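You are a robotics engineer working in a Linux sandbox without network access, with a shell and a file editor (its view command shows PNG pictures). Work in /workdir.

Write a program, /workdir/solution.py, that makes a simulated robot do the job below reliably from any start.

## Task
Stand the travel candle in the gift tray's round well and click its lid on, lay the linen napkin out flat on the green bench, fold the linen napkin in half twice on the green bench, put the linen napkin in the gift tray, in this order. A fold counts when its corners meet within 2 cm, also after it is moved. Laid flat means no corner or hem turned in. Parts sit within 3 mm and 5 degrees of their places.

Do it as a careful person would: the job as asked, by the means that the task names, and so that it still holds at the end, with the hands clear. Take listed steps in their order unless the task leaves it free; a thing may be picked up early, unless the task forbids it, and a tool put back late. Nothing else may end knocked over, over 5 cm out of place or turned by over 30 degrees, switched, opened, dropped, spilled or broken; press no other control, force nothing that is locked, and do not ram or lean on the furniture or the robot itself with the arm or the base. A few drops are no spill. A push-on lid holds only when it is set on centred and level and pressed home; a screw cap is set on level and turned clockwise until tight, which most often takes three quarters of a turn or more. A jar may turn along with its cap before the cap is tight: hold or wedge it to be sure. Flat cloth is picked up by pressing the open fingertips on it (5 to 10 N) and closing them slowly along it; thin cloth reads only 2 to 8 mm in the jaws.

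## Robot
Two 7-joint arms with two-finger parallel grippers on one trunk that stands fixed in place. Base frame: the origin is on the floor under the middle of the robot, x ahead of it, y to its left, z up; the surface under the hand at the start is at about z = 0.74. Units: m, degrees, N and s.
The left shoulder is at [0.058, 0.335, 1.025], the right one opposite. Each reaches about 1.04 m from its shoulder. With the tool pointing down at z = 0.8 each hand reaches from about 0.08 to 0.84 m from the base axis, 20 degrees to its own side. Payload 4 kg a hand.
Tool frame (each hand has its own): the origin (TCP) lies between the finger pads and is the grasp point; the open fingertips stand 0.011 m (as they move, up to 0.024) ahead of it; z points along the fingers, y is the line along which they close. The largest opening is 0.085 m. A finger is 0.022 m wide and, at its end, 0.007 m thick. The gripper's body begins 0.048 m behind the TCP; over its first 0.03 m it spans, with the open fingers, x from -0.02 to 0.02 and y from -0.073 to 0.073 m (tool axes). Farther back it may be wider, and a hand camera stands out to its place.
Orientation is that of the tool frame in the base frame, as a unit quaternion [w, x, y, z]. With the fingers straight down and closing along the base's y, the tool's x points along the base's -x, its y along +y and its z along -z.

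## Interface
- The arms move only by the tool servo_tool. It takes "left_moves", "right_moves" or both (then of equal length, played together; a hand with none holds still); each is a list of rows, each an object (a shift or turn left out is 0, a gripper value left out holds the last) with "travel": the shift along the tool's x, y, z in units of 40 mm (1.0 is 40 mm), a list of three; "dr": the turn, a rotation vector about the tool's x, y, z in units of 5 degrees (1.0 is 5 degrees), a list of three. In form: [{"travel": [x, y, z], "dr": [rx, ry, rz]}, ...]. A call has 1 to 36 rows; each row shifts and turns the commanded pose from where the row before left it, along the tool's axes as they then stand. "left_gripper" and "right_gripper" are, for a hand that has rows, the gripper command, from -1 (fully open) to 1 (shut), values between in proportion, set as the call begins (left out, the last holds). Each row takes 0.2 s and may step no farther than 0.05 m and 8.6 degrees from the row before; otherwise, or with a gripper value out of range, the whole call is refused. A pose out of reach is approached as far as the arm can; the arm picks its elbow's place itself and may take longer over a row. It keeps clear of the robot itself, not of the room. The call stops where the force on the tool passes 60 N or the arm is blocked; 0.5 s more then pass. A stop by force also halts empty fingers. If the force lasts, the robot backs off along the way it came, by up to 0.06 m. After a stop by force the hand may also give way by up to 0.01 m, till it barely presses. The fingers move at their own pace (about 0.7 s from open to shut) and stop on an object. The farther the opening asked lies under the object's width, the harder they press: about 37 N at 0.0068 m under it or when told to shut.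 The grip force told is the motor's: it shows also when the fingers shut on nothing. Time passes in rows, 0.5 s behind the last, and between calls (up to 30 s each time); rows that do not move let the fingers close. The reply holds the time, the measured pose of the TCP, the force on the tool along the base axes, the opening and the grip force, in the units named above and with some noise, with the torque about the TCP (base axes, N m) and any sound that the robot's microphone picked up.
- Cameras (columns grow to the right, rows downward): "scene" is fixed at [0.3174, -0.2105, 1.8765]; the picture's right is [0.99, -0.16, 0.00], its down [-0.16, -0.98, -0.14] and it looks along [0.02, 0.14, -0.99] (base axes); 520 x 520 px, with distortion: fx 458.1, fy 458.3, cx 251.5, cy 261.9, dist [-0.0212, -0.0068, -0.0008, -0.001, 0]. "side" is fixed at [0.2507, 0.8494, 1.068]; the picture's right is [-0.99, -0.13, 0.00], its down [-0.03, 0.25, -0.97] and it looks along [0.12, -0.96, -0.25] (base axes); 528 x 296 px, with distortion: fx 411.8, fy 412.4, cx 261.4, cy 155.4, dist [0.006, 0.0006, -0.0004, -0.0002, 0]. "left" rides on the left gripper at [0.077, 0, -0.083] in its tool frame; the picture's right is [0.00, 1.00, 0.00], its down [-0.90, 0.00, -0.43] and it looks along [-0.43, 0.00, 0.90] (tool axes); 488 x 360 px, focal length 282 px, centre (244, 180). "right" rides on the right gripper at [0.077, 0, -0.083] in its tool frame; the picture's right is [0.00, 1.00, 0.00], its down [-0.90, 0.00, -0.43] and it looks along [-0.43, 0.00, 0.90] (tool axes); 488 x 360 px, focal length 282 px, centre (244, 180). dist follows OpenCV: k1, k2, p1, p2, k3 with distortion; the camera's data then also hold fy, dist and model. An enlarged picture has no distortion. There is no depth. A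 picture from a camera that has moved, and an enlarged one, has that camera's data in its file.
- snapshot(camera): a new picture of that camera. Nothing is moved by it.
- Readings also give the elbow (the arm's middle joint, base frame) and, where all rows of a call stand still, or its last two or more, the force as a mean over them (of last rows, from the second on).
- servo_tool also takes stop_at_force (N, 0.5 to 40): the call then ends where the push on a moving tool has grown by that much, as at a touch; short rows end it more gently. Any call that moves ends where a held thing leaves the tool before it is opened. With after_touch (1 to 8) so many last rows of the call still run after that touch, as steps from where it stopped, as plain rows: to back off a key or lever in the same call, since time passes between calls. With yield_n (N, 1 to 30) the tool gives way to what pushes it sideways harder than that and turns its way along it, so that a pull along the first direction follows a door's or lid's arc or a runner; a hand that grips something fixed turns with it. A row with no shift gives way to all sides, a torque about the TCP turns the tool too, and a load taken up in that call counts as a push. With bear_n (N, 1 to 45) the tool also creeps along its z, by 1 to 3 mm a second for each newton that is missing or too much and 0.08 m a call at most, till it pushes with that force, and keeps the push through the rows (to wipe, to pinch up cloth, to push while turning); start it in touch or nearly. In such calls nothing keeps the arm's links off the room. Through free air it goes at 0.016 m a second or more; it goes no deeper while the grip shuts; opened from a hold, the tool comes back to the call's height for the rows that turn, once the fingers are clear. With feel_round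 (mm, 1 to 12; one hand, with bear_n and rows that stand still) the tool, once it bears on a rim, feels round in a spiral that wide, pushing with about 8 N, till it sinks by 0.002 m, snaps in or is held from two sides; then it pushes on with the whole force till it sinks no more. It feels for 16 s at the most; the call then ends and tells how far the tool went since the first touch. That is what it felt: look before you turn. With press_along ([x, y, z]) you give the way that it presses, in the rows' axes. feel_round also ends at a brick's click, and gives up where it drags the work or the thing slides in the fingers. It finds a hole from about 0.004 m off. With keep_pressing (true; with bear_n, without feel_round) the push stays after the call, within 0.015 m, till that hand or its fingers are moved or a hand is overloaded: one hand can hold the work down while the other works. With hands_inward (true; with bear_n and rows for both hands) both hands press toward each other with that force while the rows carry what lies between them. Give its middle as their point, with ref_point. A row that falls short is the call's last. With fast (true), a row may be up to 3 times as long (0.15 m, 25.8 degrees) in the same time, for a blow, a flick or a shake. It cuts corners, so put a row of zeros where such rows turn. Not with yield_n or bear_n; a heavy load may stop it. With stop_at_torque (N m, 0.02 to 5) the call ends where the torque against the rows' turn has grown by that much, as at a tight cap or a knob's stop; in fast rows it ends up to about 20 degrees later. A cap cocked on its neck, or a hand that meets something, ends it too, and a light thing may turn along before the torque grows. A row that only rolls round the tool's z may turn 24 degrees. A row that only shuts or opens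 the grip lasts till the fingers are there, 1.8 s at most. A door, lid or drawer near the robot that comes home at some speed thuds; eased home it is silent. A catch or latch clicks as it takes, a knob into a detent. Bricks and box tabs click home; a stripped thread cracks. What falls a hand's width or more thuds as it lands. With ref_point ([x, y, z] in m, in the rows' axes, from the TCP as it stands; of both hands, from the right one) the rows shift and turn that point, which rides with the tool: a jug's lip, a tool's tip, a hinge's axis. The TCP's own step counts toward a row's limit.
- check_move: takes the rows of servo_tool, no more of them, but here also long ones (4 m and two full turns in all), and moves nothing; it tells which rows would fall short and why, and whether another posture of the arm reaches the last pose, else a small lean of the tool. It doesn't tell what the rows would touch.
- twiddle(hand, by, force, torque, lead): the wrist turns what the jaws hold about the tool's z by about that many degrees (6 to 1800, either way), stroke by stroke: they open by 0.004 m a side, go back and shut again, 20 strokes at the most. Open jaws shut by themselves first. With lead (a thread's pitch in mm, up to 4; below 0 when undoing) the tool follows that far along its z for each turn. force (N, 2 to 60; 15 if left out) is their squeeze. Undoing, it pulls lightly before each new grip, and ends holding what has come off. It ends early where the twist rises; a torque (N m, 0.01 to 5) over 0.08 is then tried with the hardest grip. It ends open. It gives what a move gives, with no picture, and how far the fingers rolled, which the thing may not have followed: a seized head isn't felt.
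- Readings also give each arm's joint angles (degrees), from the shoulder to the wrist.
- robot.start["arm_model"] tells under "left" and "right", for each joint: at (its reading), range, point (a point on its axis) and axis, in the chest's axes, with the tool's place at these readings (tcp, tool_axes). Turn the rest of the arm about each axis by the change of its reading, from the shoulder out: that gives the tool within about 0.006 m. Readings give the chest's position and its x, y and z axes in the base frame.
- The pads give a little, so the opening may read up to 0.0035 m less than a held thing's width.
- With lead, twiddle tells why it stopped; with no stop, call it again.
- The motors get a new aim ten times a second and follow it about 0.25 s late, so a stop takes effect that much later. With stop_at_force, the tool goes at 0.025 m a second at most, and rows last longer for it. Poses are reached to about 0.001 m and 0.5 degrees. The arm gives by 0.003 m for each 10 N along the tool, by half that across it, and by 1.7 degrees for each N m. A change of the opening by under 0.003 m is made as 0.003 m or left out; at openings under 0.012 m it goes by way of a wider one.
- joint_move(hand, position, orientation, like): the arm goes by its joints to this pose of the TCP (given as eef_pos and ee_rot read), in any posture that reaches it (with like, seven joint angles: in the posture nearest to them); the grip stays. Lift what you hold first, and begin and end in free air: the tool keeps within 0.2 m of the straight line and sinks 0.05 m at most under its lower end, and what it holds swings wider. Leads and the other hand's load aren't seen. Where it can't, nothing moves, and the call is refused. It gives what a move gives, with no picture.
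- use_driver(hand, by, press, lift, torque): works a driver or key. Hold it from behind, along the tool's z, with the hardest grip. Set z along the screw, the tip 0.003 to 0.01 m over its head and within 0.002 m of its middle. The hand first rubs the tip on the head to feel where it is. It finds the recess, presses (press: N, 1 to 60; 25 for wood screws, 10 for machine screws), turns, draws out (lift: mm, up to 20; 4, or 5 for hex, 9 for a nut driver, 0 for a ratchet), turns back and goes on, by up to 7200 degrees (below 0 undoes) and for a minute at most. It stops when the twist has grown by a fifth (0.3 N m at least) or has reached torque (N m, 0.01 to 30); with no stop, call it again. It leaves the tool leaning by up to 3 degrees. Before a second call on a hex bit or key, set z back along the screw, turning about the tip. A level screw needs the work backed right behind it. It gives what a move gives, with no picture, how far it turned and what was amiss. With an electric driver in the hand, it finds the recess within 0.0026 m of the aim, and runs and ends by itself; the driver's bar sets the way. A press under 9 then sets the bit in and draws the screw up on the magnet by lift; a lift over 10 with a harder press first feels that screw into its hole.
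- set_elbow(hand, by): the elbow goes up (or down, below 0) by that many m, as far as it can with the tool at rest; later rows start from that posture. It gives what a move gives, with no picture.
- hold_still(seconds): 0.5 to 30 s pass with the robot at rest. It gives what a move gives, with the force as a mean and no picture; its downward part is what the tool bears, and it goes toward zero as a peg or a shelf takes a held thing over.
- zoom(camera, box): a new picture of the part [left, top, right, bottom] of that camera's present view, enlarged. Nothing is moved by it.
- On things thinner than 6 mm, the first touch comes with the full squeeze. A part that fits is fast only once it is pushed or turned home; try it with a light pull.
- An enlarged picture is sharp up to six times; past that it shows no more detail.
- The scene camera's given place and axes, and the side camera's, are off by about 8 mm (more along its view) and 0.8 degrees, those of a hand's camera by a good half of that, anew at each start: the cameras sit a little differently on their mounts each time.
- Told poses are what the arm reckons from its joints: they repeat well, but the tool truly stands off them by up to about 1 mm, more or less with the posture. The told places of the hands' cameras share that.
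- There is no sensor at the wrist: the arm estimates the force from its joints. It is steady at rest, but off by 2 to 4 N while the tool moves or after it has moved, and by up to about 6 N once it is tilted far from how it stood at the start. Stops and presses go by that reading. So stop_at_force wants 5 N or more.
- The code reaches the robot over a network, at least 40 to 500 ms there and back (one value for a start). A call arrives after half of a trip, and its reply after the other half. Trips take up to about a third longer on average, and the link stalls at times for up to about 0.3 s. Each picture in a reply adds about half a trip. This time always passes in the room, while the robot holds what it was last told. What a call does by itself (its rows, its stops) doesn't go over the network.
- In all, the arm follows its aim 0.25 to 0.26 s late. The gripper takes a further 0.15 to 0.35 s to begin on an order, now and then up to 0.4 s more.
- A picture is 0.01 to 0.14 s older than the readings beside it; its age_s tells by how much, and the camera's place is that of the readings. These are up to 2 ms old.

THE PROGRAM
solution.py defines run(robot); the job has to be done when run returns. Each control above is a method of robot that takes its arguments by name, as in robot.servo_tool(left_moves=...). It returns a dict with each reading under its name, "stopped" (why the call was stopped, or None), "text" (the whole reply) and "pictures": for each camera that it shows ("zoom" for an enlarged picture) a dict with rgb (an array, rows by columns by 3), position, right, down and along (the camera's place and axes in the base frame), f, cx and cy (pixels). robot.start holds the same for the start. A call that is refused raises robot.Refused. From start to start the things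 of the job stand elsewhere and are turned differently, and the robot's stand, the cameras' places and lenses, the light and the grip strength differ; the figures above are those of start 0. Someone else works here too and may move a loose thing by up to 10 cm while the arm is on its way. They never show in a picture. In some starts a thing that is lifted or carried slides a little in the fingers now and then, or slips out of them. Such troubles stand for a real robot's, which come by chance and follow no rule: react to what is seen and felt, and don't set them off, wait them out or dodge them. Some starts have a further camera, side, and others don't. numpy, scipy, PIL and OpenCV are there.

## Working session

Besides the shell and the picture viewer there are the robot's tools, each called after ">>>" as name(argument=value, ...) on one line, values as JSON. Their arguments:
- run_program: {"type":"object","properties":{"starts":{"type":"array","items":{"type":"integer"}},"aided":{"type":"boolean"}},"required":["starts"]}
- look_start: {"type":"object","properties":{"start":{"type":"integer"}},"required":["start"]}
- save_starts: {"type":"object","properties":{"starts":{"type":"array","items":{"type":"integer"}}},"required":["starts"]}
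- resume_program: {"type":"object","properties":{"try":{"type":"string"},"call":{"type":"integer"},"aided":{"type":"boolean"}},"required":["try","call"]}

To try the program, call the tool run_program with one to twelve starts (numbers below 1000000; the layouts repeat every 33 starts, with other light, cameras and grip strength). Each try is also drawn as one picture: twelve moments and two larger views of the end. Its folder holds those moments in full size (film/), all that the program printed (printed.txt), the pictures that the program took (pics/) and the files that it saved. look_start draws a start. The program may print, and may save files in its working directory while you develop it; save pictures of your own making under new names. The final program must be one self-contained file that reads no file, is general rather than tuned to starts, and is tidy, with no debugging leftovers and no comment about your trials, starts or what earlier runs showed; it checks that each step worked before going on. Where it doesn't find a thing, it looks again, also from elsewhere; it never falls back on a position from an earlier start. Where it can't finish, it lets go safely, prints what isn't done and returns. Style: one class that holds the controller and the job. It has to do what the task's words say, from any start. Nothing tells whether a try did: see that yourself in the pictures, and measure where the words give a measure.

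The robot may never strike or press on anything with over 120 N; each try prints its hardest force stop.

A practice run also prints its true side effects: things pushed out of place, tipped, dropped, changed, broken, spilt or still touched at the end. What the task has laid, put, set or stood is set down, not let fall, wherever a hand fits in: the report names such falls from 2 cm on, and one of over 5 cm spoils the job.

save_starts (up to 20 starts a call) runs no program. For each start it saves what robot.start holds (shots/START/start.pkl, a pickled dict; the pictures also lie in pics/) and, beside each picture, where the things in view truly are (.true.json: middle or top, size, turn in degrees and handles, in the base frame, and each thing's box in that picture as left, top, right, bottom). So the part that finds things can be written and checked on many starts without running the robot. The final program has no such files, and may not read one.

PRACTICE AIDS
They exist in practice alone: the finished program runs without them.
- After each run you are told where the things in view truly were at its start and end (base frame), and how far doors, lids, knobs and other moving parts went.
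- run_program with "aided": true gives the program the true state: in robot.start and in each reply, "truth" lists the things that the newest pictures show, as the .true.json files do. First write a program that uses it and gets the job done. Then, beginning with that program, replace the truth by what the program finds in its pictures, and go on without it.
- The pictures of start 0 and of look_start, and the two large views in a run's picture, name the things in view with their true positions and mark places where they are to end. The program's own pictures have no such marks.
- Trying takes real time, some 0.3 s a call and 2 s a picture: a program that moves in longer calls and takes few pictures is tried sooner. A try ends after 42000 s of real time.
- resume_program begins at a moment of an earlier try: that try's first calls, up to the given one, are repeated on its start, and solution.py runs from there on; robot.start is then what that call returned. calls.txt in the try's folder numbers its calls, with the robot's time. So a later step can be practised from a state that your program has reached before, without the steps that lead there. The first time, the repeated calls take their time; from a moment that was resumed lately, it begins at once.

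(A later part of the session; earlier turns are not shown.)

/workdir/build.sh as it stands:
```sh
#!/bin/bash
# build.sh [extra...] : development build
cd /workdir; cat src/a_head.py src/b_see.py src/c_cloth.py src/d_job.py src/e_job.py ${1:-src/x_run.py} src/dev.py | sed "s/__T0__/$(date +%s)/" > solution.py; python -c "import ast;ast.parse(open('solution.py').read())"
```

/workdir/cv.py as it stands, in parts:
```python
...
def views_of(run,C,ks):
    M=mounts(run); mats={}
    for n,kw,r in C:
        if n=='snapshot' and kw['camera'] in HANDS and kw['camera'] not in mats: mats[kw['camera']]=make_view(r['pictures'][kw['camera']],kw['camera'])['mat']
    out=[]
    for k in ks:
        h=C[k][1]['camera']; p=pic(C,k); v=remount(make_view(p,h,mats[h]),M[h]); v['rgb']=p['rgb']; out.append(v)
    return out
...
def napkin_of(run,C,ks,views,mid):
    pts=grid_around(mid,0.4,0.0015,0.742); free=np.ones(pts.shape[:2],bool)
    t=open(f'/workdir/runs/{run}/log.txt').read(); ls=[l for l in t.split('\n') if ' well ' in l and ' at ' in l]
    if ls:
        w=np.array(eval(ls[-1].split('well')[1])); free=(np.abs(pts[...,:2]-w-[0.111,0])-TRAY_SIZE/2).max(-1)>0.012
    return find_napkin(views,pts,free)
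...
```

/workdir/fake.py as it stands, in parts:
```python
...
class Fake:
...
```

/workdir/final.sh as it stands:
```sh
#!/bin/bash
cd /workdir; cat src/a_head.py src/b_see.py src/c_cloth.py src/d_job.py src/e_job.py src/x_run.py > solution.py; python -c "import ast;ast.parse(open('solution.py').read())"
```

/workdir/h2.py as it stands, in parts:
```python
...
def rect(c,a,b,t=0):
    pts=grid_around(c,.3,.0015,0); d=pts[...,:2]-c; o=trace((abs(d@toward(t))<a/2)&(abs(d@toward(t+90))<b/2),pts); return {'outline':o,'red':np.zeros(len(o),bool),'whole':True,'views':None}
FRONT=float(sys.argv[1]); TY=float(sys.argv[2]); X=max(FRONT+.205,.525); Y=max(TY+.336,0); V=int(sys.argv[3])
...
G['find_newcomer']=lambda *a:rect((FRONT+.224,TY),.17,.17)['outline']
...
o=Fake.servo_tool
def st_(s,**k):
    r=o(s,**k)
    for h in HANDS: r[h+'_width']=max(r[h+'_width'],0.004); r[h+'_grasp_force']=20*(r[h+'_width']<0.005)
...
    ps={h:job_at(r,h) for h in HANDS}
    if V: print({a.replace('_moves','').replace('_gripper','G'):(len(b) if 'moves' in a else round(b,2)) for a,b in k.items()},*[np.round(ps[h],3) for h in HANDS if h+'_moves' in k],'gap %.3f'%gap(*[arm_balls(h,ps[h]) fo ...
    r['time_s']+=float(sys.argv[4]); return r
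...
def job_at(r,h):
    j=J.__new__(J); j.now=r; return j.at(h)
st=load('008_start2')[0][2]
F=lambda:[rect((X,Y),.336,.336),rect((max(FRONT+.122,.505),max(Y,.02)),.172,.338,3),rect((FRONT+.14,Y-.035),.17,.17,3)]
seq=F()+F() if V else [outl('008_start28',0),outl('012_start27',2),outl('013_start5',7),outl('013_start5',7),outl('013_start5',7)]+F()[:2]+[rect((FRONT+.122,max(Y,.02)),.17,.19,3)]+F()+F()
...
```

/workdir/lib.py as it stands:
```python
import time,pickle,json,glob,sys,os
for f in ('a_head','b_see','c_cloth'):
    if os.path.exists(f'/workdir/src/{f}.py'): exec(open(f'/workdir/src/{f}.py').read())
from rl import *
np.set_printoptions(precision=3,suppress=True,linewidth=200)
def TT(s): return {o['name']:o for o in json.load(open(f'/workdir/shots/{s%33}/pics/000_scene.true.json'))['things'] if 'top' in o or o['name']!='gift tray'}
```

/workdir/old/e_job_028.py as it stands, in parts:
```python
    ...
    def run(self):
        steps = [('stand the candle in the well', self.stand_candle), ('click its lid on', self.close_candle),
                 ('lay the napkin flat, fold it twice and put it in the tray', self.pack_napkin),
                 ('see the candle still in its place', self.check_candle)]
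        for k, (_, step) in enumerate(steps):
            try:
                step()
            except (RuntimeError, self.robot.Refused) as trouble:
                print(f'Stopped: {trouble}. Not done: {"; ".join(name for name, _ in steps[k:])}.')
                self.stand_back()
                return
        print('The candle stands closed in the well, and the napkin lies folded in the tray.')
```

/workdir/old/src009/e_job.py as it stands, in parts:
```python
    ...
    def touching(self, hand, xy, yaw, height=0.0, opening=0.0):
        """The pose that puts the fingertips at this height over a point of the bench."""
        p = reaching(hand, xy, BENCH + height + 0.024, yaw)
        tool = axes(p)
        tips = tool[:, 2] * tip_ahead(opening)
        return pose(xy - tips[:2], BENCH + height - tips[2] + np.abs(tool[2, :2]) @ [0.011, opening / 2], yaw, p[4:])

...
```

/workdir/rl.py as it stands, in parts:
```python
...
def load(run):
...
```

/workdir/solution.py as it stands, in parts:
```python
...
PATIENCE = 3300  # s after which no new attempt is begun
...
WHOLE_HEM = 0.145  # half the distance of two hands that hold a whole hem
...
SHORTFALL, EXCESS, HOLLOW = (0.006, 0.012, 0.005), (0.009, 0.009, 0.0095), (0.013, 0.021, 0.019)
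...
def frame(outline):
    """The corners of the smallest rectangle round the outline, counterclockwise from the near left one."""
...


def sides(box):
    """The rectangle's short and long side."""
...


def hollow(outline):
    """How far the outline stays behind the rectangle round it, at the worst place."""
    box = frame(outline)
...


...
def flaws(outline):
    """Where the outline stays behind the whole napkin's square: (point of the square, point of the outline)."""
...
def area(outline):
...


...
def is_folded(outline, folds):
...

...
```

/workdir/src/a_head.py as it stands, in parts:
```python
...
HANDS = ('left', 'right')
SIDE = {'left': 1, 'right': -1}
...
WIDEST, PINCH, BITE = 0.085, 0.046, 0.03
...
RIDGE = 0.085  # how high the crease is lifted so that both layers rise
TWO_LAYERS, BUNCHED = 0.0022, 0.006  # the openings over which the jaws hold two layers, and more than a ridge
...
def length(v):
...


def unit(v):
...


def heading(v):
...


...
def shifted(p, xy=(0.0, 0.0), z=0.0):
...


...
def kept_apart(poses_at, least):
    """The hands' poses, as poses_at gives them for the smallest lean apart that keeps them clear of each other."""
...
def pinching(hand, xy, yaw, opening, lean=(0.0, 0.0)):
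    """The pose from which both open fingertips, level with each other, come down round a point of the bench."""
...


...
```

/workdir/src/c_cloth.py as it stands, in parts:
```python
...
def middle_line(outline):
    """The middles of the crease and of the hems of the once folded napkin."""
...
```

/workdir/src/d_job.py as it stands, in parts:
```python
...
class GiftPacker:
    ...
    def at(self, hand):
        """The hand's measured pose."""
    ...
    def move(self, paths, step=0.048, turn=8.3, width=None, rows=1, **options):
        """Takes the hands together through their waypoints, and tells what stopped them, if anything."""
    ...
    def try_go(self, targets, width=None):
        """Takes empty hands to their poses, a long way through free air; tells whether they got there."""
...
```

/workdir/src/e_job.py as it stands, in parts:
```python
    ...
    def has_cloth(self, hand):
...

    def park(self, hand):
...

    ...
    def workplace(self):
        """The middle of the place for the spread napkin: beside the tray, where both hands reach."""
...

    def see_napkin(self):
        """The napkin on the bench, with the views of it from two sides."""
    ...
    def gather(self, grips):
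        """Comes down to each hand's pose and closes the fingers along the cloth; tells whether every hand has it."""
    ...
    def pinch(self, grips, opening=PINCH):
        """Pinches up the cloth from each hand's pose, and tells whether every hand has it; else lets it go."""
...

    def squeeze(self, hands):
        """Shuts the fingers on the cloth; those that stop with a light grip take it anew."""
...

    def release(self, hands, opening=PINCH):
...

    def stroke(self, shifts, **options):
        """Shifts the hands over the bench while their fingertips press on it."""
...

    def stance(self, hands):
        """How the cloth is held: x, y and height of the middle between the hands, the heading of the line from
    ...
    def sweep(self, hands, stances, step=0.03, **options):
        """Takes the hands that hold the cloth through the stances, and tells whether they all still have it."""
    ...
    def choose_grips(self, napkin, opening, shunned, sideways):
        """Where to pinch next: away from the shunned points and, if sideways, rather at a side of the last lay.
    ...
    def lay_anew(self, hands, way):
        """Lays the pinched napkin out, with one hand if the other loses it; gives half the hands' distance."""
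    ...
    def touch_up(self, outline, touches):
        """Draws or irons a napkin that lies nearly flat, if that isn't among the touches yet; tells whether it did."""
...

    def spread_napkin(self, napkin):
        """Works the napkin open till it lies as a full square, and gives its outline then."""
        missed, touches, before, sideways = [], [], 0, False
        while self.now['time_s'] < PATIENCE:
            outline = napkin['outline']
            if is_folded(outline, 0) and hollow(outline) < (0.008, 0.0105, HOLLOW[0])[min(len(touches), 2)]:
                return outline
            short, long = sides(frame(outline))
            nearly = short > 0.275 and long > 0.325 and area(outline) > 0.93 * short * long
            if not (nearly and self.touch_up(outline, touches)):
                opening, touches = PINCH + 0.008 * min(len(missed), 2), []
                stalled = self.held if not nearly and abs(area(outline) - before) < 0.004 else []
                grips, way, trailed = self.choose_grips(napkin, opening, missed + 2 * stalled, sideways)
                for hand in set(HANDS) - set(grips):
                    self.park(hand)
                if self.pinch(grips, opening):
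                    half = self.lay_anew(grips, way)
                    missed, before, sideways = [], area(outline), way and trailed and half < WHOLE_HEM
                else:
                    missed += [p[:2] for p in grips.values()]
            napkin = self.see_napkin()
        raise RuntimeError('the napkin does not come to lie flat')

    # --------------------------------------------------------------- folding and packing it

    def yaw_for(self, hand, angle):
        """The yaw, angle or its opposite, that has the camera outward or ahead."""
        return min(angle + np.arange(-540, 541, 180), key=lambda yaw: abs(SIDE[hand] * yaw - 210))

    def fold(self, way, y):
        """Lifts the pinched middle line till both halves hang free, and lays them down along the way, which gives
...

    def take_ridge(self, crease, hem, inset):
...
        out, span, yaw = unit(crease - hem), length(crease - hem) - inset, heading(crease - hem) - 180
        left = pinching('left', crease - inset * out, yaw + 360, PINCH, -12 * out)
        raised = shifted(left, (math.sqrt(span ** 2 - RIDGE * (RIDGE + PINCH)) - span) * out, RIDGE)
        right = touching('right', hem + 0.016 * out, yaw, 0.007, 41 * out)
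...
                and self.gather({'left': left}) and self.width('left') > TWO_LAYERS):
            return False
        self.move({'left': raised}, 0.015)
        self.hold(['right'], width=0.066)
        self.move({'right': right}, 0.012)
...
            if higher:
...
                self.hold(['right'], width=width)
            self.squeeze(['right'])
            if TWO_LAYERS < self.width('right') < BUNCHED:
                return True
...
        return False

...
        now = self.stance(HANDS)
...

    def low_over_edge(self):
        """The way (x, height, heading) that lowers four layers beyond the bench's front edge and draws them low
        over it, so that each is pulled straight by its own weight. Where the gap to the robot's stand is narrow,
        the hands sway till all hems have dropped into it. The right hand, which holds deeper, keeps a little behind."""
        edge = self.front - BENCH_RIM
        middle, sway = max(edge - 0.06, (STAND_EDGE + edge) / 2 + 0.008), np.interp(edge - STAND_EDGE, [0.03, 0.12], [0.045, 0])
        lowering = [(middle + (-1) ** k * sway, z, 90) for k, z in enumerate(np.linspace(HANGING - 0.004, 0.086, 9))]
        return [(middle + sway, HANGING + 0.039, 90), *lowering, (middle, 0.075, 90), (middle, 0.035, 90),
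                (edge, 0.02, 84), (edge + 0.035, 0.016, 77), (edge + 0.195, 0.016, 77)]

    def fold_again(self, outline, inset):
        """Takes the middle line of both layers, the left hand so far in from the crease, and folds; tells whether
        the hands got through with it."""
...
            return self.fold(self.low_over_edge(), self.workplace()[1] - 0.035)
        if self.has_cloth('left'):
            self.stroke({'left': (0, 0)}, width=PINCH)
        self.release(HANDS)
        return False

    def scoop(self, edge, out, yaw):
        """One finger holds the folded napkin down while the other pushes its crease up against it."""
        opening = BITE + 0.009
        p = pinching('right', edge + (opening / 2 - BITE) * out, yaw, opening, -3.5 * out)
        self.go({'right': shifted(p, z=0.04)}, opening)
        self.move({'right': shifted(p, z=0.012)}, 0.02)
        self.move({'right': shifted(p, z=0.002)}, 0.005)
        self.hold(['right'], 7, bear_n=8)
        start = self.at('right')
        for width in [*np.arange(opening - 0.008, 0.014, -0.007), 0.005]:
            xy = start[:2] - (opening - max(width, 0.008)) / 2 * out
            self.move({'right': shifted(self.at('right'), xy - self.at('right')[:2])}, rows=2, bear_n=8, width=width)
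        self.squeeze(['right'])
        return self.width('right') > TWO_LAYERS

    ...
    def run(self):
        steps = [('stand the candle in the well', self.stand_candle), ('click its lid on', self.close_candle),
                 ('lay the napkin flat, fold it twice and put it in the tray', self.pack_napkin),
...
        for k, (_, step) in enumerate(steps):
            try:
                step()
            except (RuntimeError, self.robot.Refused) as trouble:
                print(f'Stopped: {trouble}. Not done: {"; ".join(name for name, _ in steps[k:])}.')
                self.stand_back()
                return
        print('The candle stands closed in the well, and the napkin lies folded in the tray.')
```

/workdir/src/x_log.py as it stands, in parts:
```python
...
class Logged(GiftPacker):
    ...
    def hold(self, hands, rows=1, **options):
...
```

View /workdir/v/m.png

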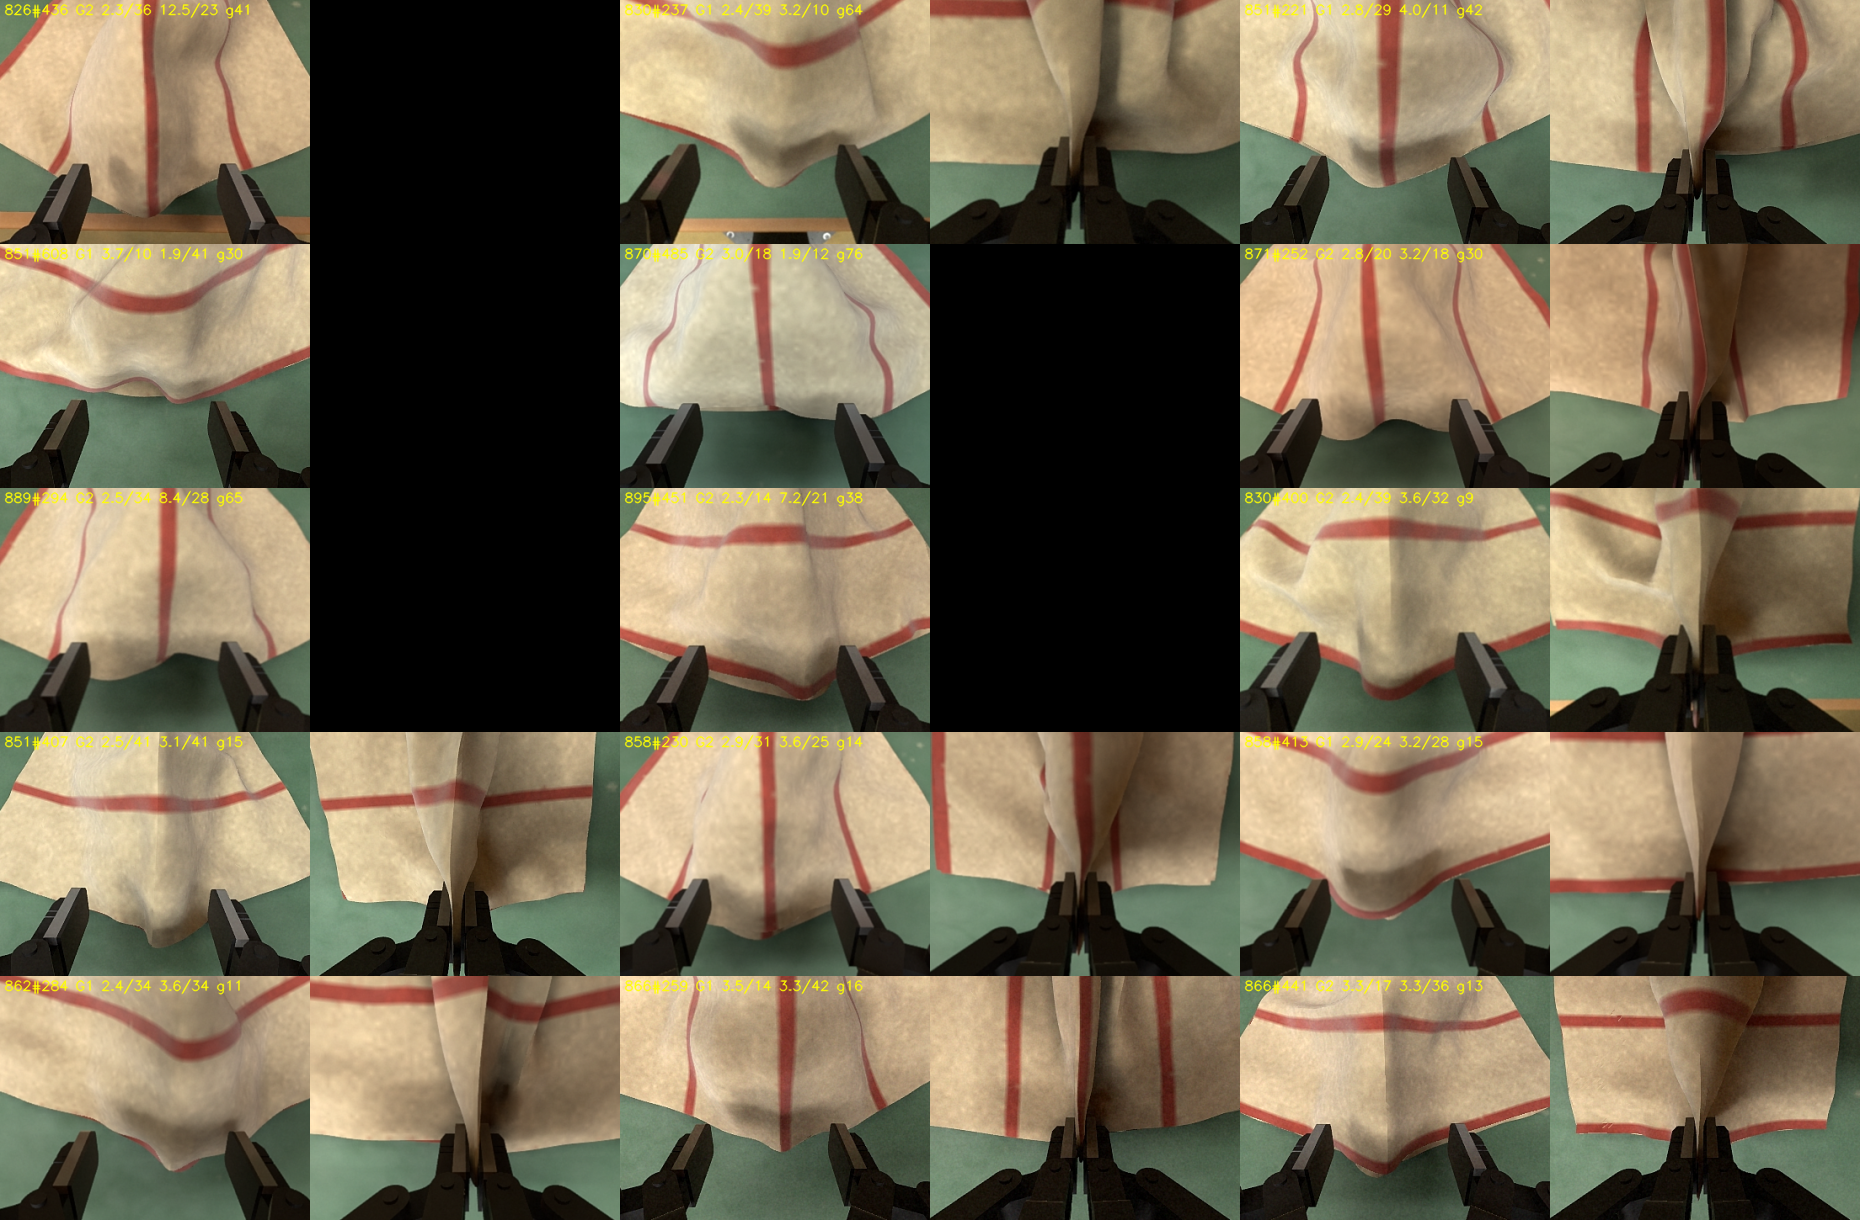

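```bash
cd /workdir && cp src/e_job.py old/e_job_028.py && cp src/x_log.py old/x_log_028.py && python - <<'EOF'
p='src/e_job.py'; s=open(p).read()
old=s[s.index("    def take_ridge(self"):s.index("    def low_over_edge(self)")]
new='''    def take_ridge(self, crease, hem, inset):
        """The left hand pinches the crease and lifts it, which raises a ridge in both layers. The right hand shuts
        round that ridge at the hems, leaning as much as it slopes, so that the layers will hang straight. Tells
        whether both hands got both layers; if not, the crease is set down again."""
        out, span, yaw = unit(crease - hem), length(crease - hem) - inset, heading(crease - hem) - 180
        left = pinching('left', crease - inset * out, yaw + 360, PINCH, -12 * out)
        raised = shifted(left, (math.sqrt(span ** 2 - RIDGE * (RIDGE + PINCH)) - span) * out, RIDGE)
        right = touching('right', hem + 0.016 * out, yaw, 0.007, 41 * out)
        above = shifted(right, -0.012 * out, 0.035)
        if not (self.try_go({'left': shifted(left, z=0.04), 'right': above}, PINCH)
                and self.gather({'left': left}) and self.width('left') > TWO_LAYERS):
            return False
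        self.move({'left': raised}, 0.015)
        self.hold(['right'], width=0.066)
        self.move({'right': right}, 0.012)
        for higher in (0.0, 0.01, 0.02):
            self.hold(['right'], width=0.04)
            if higher:
                self.move({'left': shifted(raised, z=higher)}, 0.005)
            for width in (0.022, 0.008):
                self.hold(['right'], width=width)
            self.squeeze(['right'])
            if TWO_LAYERS < self.width('right') < BUNCHED:
                return True
        self.hold(['right'], width=PINCH)
        self.move({'left': shifted(left, z=0.006), 'right': above}, 0.015)
        return False

    def level_ridge(self):
        """Turns the held ridge level, a little over the bench, and stretches it between the hands."""
        left, right = map(self.tips, HANDS)
        out = unit((left - right)[:2])
        places = {'left': right[:2] + (length(left - right) + 0.002) * out, 'right': right[:2]}
        self.move(kept_apart(lambda splay: {h: touching(h, xy, self.at(h)[3], 0.05, -SIDE[h] * splay * out)
                                            for h, xy in places.items()}, 10), 0.012)
        now = self.stance(HANDS)
        self.sweep(HANDS, [(*now[:4], now[4] + 0.008)], 0.001, stop_at_force=5)

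'''
s=s.replace(old,new)
old=s[s.index("    def fold_again(self"):s.index("    def scoop(self")]
new='''    def fold_again(self, outline, inset):
        """Takes the middle line of both layers, the left hand so far in from the crease, and folds; tells whether
        the hands got through with it."""
        if self.take_ridge(*middle_line(outline), inset):
            self.level_ridge()
            return self.fold(self.low_over_edge(), self.workplace()[1] - 0.035)
        if self.has_cloth('left'):
            self.stroke({'left': (0, 0)}, width=PINCH)
        self.release(HANDS)
        return False

'''
s=s.replace(old,new)
s=s.replace("('see the candle still in its place', self.check_candle)","('make sure that the candle still stands in the well', self.check_candle)")
open(p,'w').write(s)

s=open('h2.py').read()
s=s.replace("    ps={h:job_at","    if len(sys.argv)>5 and k.get('right_gripper')==1 and 'left_moves' not in k and job_at(r,'right')[4]>35 and JAM: r['right_width']=JAM.pop(); r['right_grasp_force']=20\n    ps={h:job_at")
s=s.replace("o=Fake.servo_tool","JAM=[0.009]*int(sys.argv[5]) if len(sys.argv)>5 else []\no=Fake.servo_tool")
s=s.replace("rect((FRONT+.122,max(Y,.02)),.172,.338,3)","rect((max(FRONT+.122,.505),max(Y,.02)),.172,.338,3)")
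open('h2.py','w').write(s)
EOF
./build.sh && for a in "0.204 -0.485 1 0.1 1" "0.454 -0.335 1 0.1 3"; do echo "== $a"; python h2.py $a 2>&1 | awk '/ 40\.9/{p=1} p{print; n++} n>33{exit}' | cut -c1-170; python h2.py $a 2>&1 | tail -1; done
```

```text
== 0.204 -0.485 1 0.1 1
{'left': 2, 'right': 2, 'leftG': -0.08, 'rightG': -0.08} [  0.575   0.024   0.809 182.99  -11.984  -0.626] [   0.407    0.015    0.808 -177.01    40.944    2.138] gap 0.1
{'left': 2} [  0.575   0.024   0.775 182.99  -11.984  -0.626] gap 0.131
{'left': 1} [  0.575   0.024   0.769 182.99  -11.984  -0.626] gap 0.132
{'left': 6, 'bear_n': 8} [  0.575   0.024   0.769 182.99  -11.984  -0.626] gap 0.132
{'left': 2, 'bear_n': 8, 'leftG': 0.88} [  0.575   0.024   0.769 182.99  -11.984  -0.626] gap 0.132
{'left': 1, 'leftG': 1.0} [  0.575   0.024   0.769 182.99  -11.984  -0.626] gap 0.132
{'left': 7} [  0.535   0.022   0.854 182.99  -11.984  -0.626] gap 0.089
{'right': 1, 'rightG': -0.55} [   0.407    0.015    0.808 -177.01    40.944    2.138] gap 0.089
{'right': 4} [   0.419    0.016    0.773 -177.01    40.944    2.138] gap 0.082
{'right': 1, 'rightG': 0.06} [   0.419    0.016    0.773 -177.01    40.944    2.138] gap 0.082
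{'right': 1, 'rightG': 0.48} [   0.419    0.016    0.773 -177.01    40.944    2.138] gap 0.082
{'right': 1, 'rightG': 0.81} [   0.419    0.016    0.773 -177.01    40.944    2.138] gap 0.082
{'right': 1, 'rightG': 1.0} [   0.419    0.016    0.773 -177.01    40.944    2.138] gap 0.082
{'right': 1, 'rightG': 0.06} [   0.419    0.016    0.773 -177.01    40.944    2.138] gap 0.082
{'left': 2} [  0.535   0.022   0.864 182.99  -11.984  -0.626] gap 0.079
{'right': 1, 'rightG': 0.48} [   0.419    0.016    0.773 -177.01    40.944    2.138] gap 0.079
{'right': 1, 'rightG': 0.81} [   0.419    0.016    0.773 -177.01    40.944    2.138] gap 0.079
{'right': 1, 'rightG': 1.0} [   0.419    0.016    0.773 -177.01    40.944    2.138] gap 0.079
{'left': 5, 'right': 5} [  0.569   0.023   0.816 182.99   -9.986  -0.522] [   0.431    0.016    0.816 -177.01     9.986    0.522] gap 0.029
{'left': 10, 'right': 10, 'stop_at_force': 5} [  0.572   0.023   0.818 182.99   -9.986  -0.522] [   0.429    0.016    0.818 -177.01     9.986    0.522] gap 0.034
{'left': 6, 'right': 6} [  0.53    0.023   0.946 182.99   -9.986  -0.522] [   0.391    0.016    0.946 -177.01     9.986    0.522] gap 0.025
{'left': 15, 'right': 15} [  0.234   0.035   0.95  270.    -15.105 -10.   ] [  0.234  -0.105   0.95  -90.    -15.105  10.   ] gap 0.028
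{'left': 36, 'right': 36} [  0.159   0.035   0.855 270.    -29.978 -10.   ] [  0.159  -0.105   0.855 -90.    -29.978  10.   ] gap 0.026
{'left': 21, 'right': 21} [  0.401   0.033   0.782 257.     -2.25   -9.744] [   0.369   -0.103    0.782 -103.       2.25     9.744] gap 0.030
{'left': 6, 'right': 6, 'leftG': 0.18, 'rightG': 0.18} [  0.439   0.033   0.782 257.     -2.25   -9.744] [   0.407   -0.103    0.782 -103.       2.25     9.744] gap 0.030
{'left': 3, 'right': 3} [  0.439   0.033   0.89  257.     -2.25   -9.744] [   0.407   -0.103    0.89  -103.       2.25     9.744] gap 0.030
{'right': 1, 'rightG': -1.0} [   0.398   -0.485    1.    -180.      10.       0.   ] gap 0.578
{'right': 2, 'rightG': 0.08} [  0.419  -0.031   0.808 -86.987  -3.495  -0.184] gap 0.308
{'right': 2} [  0.419  -0.031   0.78  -86.987  -3.495  -0.184] gap 0.321
{'right': 2} [  0.419  -0.031   0.77  -86.987  -3.495  -0.184] gap 0.324
{'right': 7, 'bear_n': 8} [  0.419  -0.031   0.77  -86.987  -3.495  -0.184] gap 0.324
{'right': 2, 'bear_n': 8, 'rightG': 0.27} [  0.415  -0.031   0.77  -86.987  -3.495  -0.184] gap 0.323
{'right': 2, 'bear_n': 8, 'rightG': 0.44} [  0.412  -0.031   0.77  -86.987  -3.495  -0.184] gap 0.323
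{'right': 2, 'bear_n': 8, 'rightG': 0.6} [  0.408  -0.031   0.77  -86.987  -3.495  -0.184] gap 0.323
The candle stands closed in the well, and the napkin lies folded in the tray.
== 0.454 -0.335 1 0.1 3
{'left': 2, 'right': 2, 'leftG': -0.08, 'rightG': -0.08} [  0.644   0.024   0.808 182.99   -7.989  -0.417] [   0.478    0.015    0.808 -177.01    40.944    2.138] gap 0.1
{'left': 2} [  0.644   0.024   0.774 182.99   -7.989  -0.417] gap 0.119
{'left': 1} [  0.644   0.024   0.768 182.99   -7.989  -0.417] gap 0.115
{'left': 6, 'bear_n': 8} [  0.644   0.024   0.768 182.99   -7.989  -0.417] gap 0.115
{'left': 2, 'bear_n': 8, 'leftG': 0.88} [  0.644   0.024   0.768 182.99   -7.989  -0.417] gap 0.115
{'left': 1, 'leftG': 1.0} [  0.644   0.024   0.768 182.99   -7.989  -0.417] gap 0.115
{'left': 7} [  0.604   0.021   0.853 182.99   -7.989  -0.417] gap 0.080
{'right': 1, 'rightG': -0.55} [   0.478    0.015    0.808 -177.01    40.944    2.138] gap 0.080
{'right': 4} [   0.49     0.016    0.773 -177.01    40.944    2.138] gap 0.076
{'right': 1, 'rightG': 0.06} [   0.49     0.016    0.773 -177.01    40.944    2.138] gap 0.076
{'right': 1, 'rightG': 0.48} [   0.49     0.016    0.773 -177.01    40.944    2.138] gap 0.076
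{'right': 1, 'rightG': 0.81} [   0.49     0.016    0.773 -177.01    40.944    2.138] gap 0.076
{'right': 1, 'rightG': 1.0} [   0.49     0.016    0.773 -177.01    40.944    2.138] gap 0.076
{'right': 1, 'rightG': 0.06} [   0.49     0.016    0.773 -177.01    40.944    2.138] gap 0.076
{'left': 2} [  0.604   0.021   0.863 182.99   -7.989  -0.417] gap 0.077
{'right': 1, 'rightG': 0.48} [   0.49     0.016    0.773 -177.01    40.944    2.138] gap 0.077
{'right': 1, 'rightG': 0.81} [   0.49     0.016    0.773 -177.01    40.944    2.138] gap 0.077
{'right': 1, 'rightG': 1.0} [   0.49     0.016    0.773 -177.01    40.944    2.138] gap 0.077
{'right': 1, 'rightG': 0.06} [   0.49     0.016    0.773 -177.01    40.944    2.138] gap 0.077
{'left': 2} [  0.604   0.021   0.873 182.99   -7.989  -0.417] gap 0.075
{'right': 1, 'rightG': 0.48} [   0.49     0.016    0.773 -177.01    40.944    2.138] gap 0.075
{'right': 1, 'rightG': 0.81} [   0.49     0.016    0.773 -177.01    40.944    2.138] gap 0.075
{'right': 1, 'rightG': 1.0} [   0.49     0.016    0.773 -177.01    40.944    2.138] gap 0.075
{'right': 1, 'rightG': -0.08} [   0.49     0.016    0.773 -177.01    40.944    2.138] gap 0.075
{'left': 8, 'right': 8} [  0.644   0.024   0.774 182.99   -7.989  -0.417] [   0.478    0.015    0.808 -177.01    40.944    2.138] gap 0.119
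{'left': 4, 'bear_n': 6, 'leftG': -0.08} [  0.644   0.024   0.774 182.99   -7.989  -0.417] gap 0.119
{'left': 1, 'right': 1, 'leftG': -0.08, 'rightG': -0.08} [  0.644   0.024   0.774 182.99   -7.989  -0.417] [   0.478    0.015    0.808 -177.01    40.944    2.138] gap 0.1
{'left': 3, 'right': 3} [  0.644   0.024   0.89  182.99   -5.34   -1.826] [   0.478    0.015    0.89  -177.01    40.944    2.138] gap 0.104
{'right': 2, 'rightG': -0.08} [   0.541   -0.093    0.809 -221.987    0.      -0.   ] gap 0.414
{'right': 2} [   0.541   -0.093    0.775 -221.987    0.      -0.   ] gap 0.411
{'right': 1} [   0.541   -0.093    0.769 -221.987    0.      -0.   ] gap 0.411
{'right': 6, 'bear_n': 8} [   0.541   -0.093    0.769 -221.987    0.      -0.   ] gap 0.411
{'right': 2, 'bear_n': 8, 'rightG': 0.88} [   0.541   -0.093    0.769 -221.987    0.      -0.   ] gap 0.411
{'right': 1, 'rightG': 1.0} [   0.541   -0.093    0.769 -221.987    0.      -0.   ] gap 0.411
The candle stands closed in the well, and the napkin lies folded in the tray.
```

```bash
cd /workdir && python an32.py 028 2>&1 | cut -c1-700 | grep -A3 -E "^(871|893|826|889)|start(871|893|826|889)" | head -30; head -20 an32.py
```

```text
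== 028_start826 >24 c0E>24 c0/105>35 c0/84>46 c-1/76>64 c1/147>84 c-1/148>93 c1/131>92 c-1/156>98[295:337,340h29] D2>100[307:339,341h29] I>99[322:338,339h23] c-1/147>96[347:335,338h42] D2>98[359:339,341h30] I>99[374:340,341h18] c1/157>96[396:333,339h26] D0>100[408:339,339h9] FLAT
    >50 /59>27 c0/59>20 c0/72>18 c0/0>35 c0E>32 c0/72>37 c0/86>61 
== 028_start830 >23 c0/107>39 c0/94>56 c-1/105>78 c1/149>98[197:337,340h11] D0>98[209:336,340h6] FLAT
    >51 >29 U/0>42 c0/136>67 c1/131>77 c1/152>95[360:335,341h28] D0>98[372:338,339h9] FLAT
--
== 028_start871 >21 c0/89>56 c-1L/0>40 c0/183>52 c-1/130>79 c1/163>95[192:337,340h26] D0>99[204:337,339h12] I>99[220:337,340h13] FLAT
    >52 >27 U/0>54 c-1/92>75 c1/155>97[360:337,339h30] D0>98[372:338,339h22] I>99[388:338,339h18] c1/160>98[413:338,339h16] D0>100[425:339,339h14] I>100[436:339,339h14] c1/168>93 c1/154>98[485:338,339h19] D0>100[497:338,338h17] I>100[508:338,338h15] c1/164>100[532:339,340h20] D0>100[544:339,340h19] 
== 028_start889 >26 c0/168>46 c-1/216>42 c0/118>61 c1/133>84 D0>86 D3>86 D1>85 D2>86 c1/160>96[241:335,339h15] D0>99[253:338,339h15] I>100[264:339,341h9] FLAT
    >50 /60>25 c0/68>46 c0/148>41 c0/129>77 c1/146>98[399:337,341h15] D0>97[411:337,342h20] D3>96[420:337,342h19] I>99[444:337,342h14] c1/160>98[466:336,340h13] D0>98[478:338,339h11] I>98[489:337,339h10] FLAT
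    >50 >49 >48 c-1/159>86 c1/159>99[592:335,340h16] D0>98[604:339,340h9] 
== 028_start893 >26 c0/165>64 c-1/140>83 c1/160>99[165:337,338h18] D0>100[177:337,339h6] FLAT
    >50 >26 U/0>29 c0/175>35 c0/89>28 c0E>28 c0/0>27 c0/70>52 c-1/101>58 c1/142>55 c-1/158>98[472:334,340h32] D2>100[484:338,340h24] I>100[500:339,339h23] c1/159>96[523:336,338h17] D0>98[535:337,338h11] I>99[555:338,338h13] FLAT
    >51 >26 
== 028_start895 >27 c0/135>65 c-1/158>86 c1/159>100[175:336,338h11] D0>100[187:339,339h8] FLAT
import re,glob,ast,sys,numpy as np
for f in sorted(glob.glob(f'runs/{sys.argv[1]}*/log.txt')):
    print('\n==',f[5:17],end=' '); act=''
    for l in open(f):
        m=re.search(r'nap (\[\[.*\]\]) open ([\d.]+) top ([\d.]+)',l)
        if m: c=np.array(ast.literal_eval(m[1]))
        if l.startswith('#'): n=int(l.split()[0][1:])
        w=l.split()
        if l.startswith('    CHOICE'): act+='c'+w[3][1:].split(',')[0]
        if l.startswith('    half'): act+='/%d'%(float(w[1])*1e3)
        if l.startswith('    LOST'): act+='L'
        if l.startswith('    EMPTY'): act+='E'
        if l.startswith('    DRAW'): act+='D'+w[1]
        if l.startswith('    IRON'): act+='I'
        if l.startswith('    FIX'): act+='U'
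        if l.startswith('    FLAT'): print('FLAT\n   ',end=' ')
        if l.startswith('    STATE'):
            o=float(w[5]); print(f"{act}>{o*100:.0f}"+(f"[{n}:{w[1][1:]}{w[2][:-1]}{w[3]}]" if o>.93 else ''),end=' '); act=''
```

```bash
cd /workdir && python cv.py 4 440 028_start871:387,388/412,413/424,425/435,436/484,485/496,497/507,508/543,544 2>&1 | tail -2; grep -n CHOICE runs/028_start871/log.txt | tail -6
```

```text
391:    CHOICE 0 0 (-1,T,127)
422:    CHOICE 0 0 (1,F,-180)
489:    CHOICE 0 0 (1,F,179)
551:    CHOICE 0 0 (1,F,-0)
581:    CHOICE 0 0 (1,F,179)
643:    CHOICE 0 0 (1,F,1)
```

View /workdir/v/m.png

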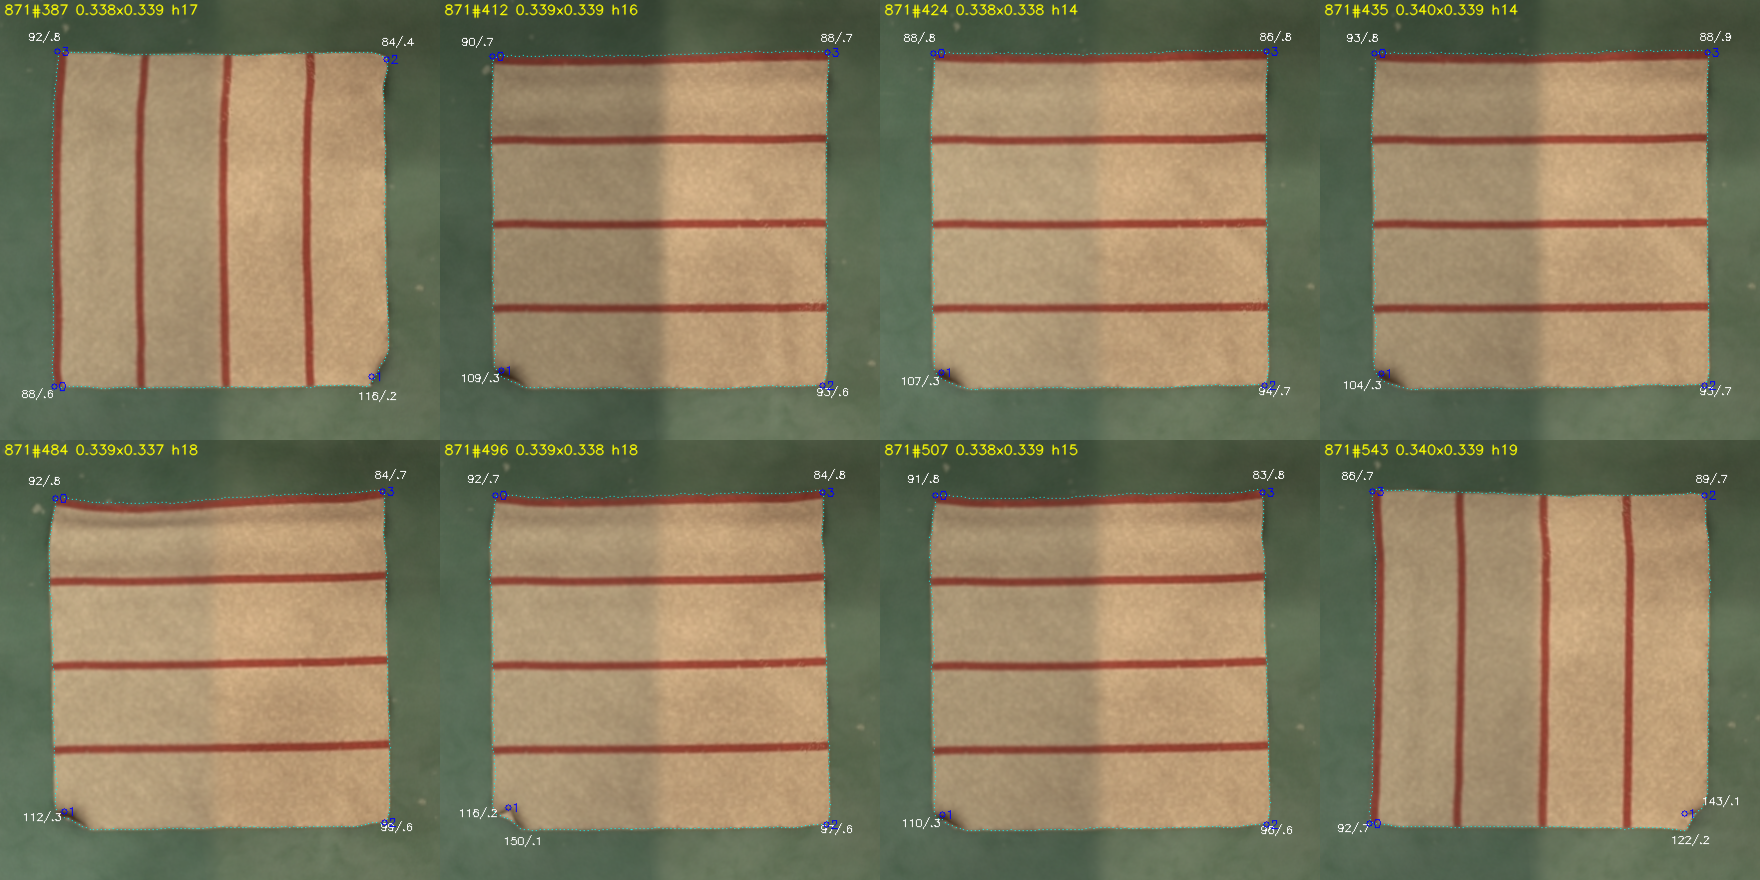

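```bash
cd /workdir && python - <<'EOF'
p='src/e_job.py'; s=open(p).read()
old=s[s.index("    def spread_napkin(self"):s.index("    # --------------------------------------------------------------- folding and packing it")]
new='''    def spread_napkin(self, napkin):
        """Works the napkin open till it lies as a full square, and gives its outline then.

        Where a lay has changed nothing, the hands shun the places they held. Where a flaw outlasts two lays, they
        shun the place opposite to it, and so take the flawed hem itself.
        """
        missed, touches, before, sideways, lays = [], [], 0, False, 0
        while self.now['time_s'] < PATIENCE:
            outline = napkin['outline']
            if is_folded(outline, 0) and hollow(outline) < (0.008, 0.0105, HOLLOW[0])[min(len(touches), 2)]:
                return outline
            short, long = sides(frame(outline))
            nearly = short > 0.275 and long > 0.325 and area(outline) > 0.93 * short * long
            if not (nearly and self.touch_up(outline, touches)):
                opening, touches, lays = PINCH + 0.008 * min(len(missed), 2), [], (lays + 1) * nearly
                stalled = self.held if not nearly and abs(area(outline) - before) < 0.004 else []
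                if nearly and lays % 3 == 0:
                    stalled = [2 * frame(outline).mean(0) - rim for rim, _ in flaws(outline)[:1]] * 2
                grips, way, trailed = self.choose_grips(napkin, opening, missed + 2 * stalled, sideways)
                for hand in set(HANDS) - set(grips):
                    self.park(hand)
                if self.pinch(grips, opening):
                    half = self.lay_anew(grips, way)
                    missed, before, sideways = [], area(outline), way and trailed and half < WHOLE_HEM
                else:
                    missed += [p[:2] for p in grips.values()]
            napkin = self.see_napkin()
        raise RuntimeError('the napkin does not come to lie flat')

'''
s=s.replace(old,new); open(p,'w').write(s)
EOF
./build.sh && cat > t9.py <<'EOF'
from cv import *
from fake import G
J=G['GiftPacker']; run='028_start871'; C=load(run)
for ks in ((387,388),(435,436),(507,508),(543,544)):
    V=views_of(run,C,ks); f=napkin_of(run,C,ks,V,np.array([.52,0])); o=f['outline']
    j=J.__new__(J); j.laid=1; j.front=.258; j.tray=np.array([.449,-.435]); j.tray_axis=np.array([-1.,0])
    st=[2*frame(o).mean(0)-rim for rim,_ in flaws(o)[:1]]*2
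    print(ks,'flaw',flaws(o)[0][0].round(3))
    for sh in ([],2*st):
        g,way,t=j.choose_grips(f,0.046,sh,False); print('   ',{h:p.round(3)[[0,1,3]].tolist() for h,p in g.items()},way)
EOF
python t9.py; python h2.py 0.254 -0.435 0 0.1 | tail -2; ./final.sh; python -m pyflakes solution.py 2>&1 | head; grep -n "#" solution.py | grep -v -- "-----" | cut -c1-150; awk 'length>130' solution.py | wc -l; wc -l solution.py
```

```text
(387, 388) flaw [ 0.338 -0.177]
    {'left': [0.35, 0.127, 178.91], 'right': [0.669, 0.121, -181.09]} 1
    {'left': [0.372, 0.151, 90.147], 'right': [0.373, -0.152, -269.853]} -1
(435, 436) flaw [0.333 0.172]
    {'left': [0.67, -0.13, 180.106], 'right': [0.349, -0.13, -179.894]} 1
    {'left': [0.357, 0.138, 179.54], 'right': [0.668, 0.135, -180.46]} 1
(507, 508) flaw [0.332 0.161]
    {'left': [0.668, -0.136, 180.987], 'right': [0.351, -0.142, -179.013]} 1
    {'left': [0.358, 0.127, 179.435], 'right': [0.662, 0.126, -180.565]} 1
(543, 544) flaw [ 0.332 -0.183]
    {'left': [0.347, 0.122, 179.726], 'right': [0.67, 0.12, -180.274]} 1
    {'left': [0.663, -0.147, 179.65], 'right': [0.363, -0.147, -180.35]} 1
The candle stands closed in the well, and the napkin lies folded in the tray.
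python3.13: No module named pyflakes
23:# The widest opening, the opening from which cloth is pinched, and how far the fingers reach over a crease.
25:# Balls that cover fingers, knuckles, camera and wrist: x, y, z in the tool's axes, and the radius.
30:PATIENCE = 3300  # s after which no new attempt is begun
32:BENCH_RIM = 0.014  # from the bench's front edge to its green mat
33:STAND_EDGE = 0.16  # how far the robot's own stand, which is level with the bench, reaches ahead
34:FREE_AIR = 0.89  # a height of the TCP that is clear of all things on the bench
37:WHOLE_HEM = 0.145  # half the distance of two hands that hold a whole hem
38:HANGING = (NAPKIN_SIDE - PINCH) / 2  # how far the halves hang from the pinched middle line
39:RIDGE = 0.085  # how high the crease is lifted so that both layers rise
40:TWO_LAYERS, BUNCHED = 0.0022, 0.006  # the openings over which the jaws hold two layers, and more than a ridge
41:OPENED = 0.095  # the area from which the napkin is no longer a heap
42:# By how much the outline of the napkin may be too small, too large and hollow: flat, folded once, folded twice.
44:THICKEST = 0.0125  # of the twice folded napkin, when all its layers lie straight
48:# Round things. radius, far_drop, contrast: the edge that the camera follows; bias: how much too far away
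49:# shading makes it look. width, height: the size. tips: how high over its foot the fingertips take it.
50:# seat: what it goes on or into. floor, rim, over: the height of its foot when it is seated, when it is
51:# caught on the seat's rim, and when it is carried over the seat.
599:        # The way along x in which the napkin was last laid out, and where the hands then let it go.
2
1430 solution.py
```

```bash
cd /workdir && python - <<'EOF'
import ast,builtins,re
s=open('solution.py').read(); t=ast.parse(s)
defs=[n.name for n in ast.walk(t) if isinstance(n,(ast.FunctionDef,ast.ClassDef))]
consts=[x.id for n in t.body if isinstance(n,ast.Assign) for tg in n.targets for x in ast.walk(tg) if isinstance(x,ast.Name)]
print('unused',[d for d in defs+consts if len(re.findall(r'\b'+d+r'\b',s))<2])
stored={n.id for n in ast.walk(t) if isinstance(n,ast.Name) and isinstance(n.ctx,ast.Store)}|{a.arg for n in ast.walk(t) if isinstance(n,ast.arguments) for a in n.args+n.kwonlyargs+[x for x in (n.vararg,n.kwarg) if x]}|set(defs)|{(a.asname or a.name) for n in ast.walk(t) if isinstance(n,(ast.Import,ast.ImportFrom)) for a in n.names}|{n.name for n in ast.walk(t) if isinstance(n,ast.ExceptHandler)}
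print('undefined',{n.id for n in ast.walk(t) if isinstance(n,ast.Name)}-stored-set(dir(builtins)))
print('methods missing',set(re.findall(r'self\.(\w+)\(',s))-set(defs))
print([l for l in s.split('\n') if re.search(r'truth|open\(|note\(|pickle',l)])
EOF
cp solution.py old/final_029.py; tail -32 solution.py; ls runs | grep -E "start3(0[0-9]|1[01])$"
```

```text
unused ['__init__']
undefined set()
methods missing set()
[]

    def check_candle(self):
        """Makes sure that the closed candle has stayed in the well."""
        top = np.append(self.well, ROUND['lid']['floor'] + ROUND['lid']['height'])
        if all(self.inspect('right', 'lid', top, yaw) is None for yaw in (-70, -110)):
            raise RuntimeError('the closed candle is no longer in the well')
        self.move({'right': lifted('right', self.at('right'))})

    def stand_back(self):
        """Sets down whatever a hand still holds, and lifts the open hands clear."""
        for hand in HANDS:
            if self.width(hand) > 0.0005 and self.now[hand + '_grasp_force'] > 5:
                here = self.at(hand)
                self.move({hand: shifted(here, z=BENCH + 0.025 - here[2])}, 0.005, stop_at_force=6)
            self.let_go(hand)

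    def run(self):
        steps = [('stand the candle in the well', self.stand_candle), ('click its lid on', self.close_candle),
                 ('lay the napkin flat, fold it twice and put it in the tray', self.pack_napkin),
                 ('make sure that the candle still stands in the well', self.check_candle)]
        for k, (_, step) in enumerate(steps):
            try:
                step()
            except (RuntimeError, self.robot.Refused) as trouble:
                print(f'Stopped: {trouble}. Not done: {"; ".join(name for name, _ in steps[k:])}.')
                self.stand_back()
                return
        print('The candle stands closed in the well, and the napkin lies folded in the tray.')


def run(robot):
    GiftPacker(robot).run()
```

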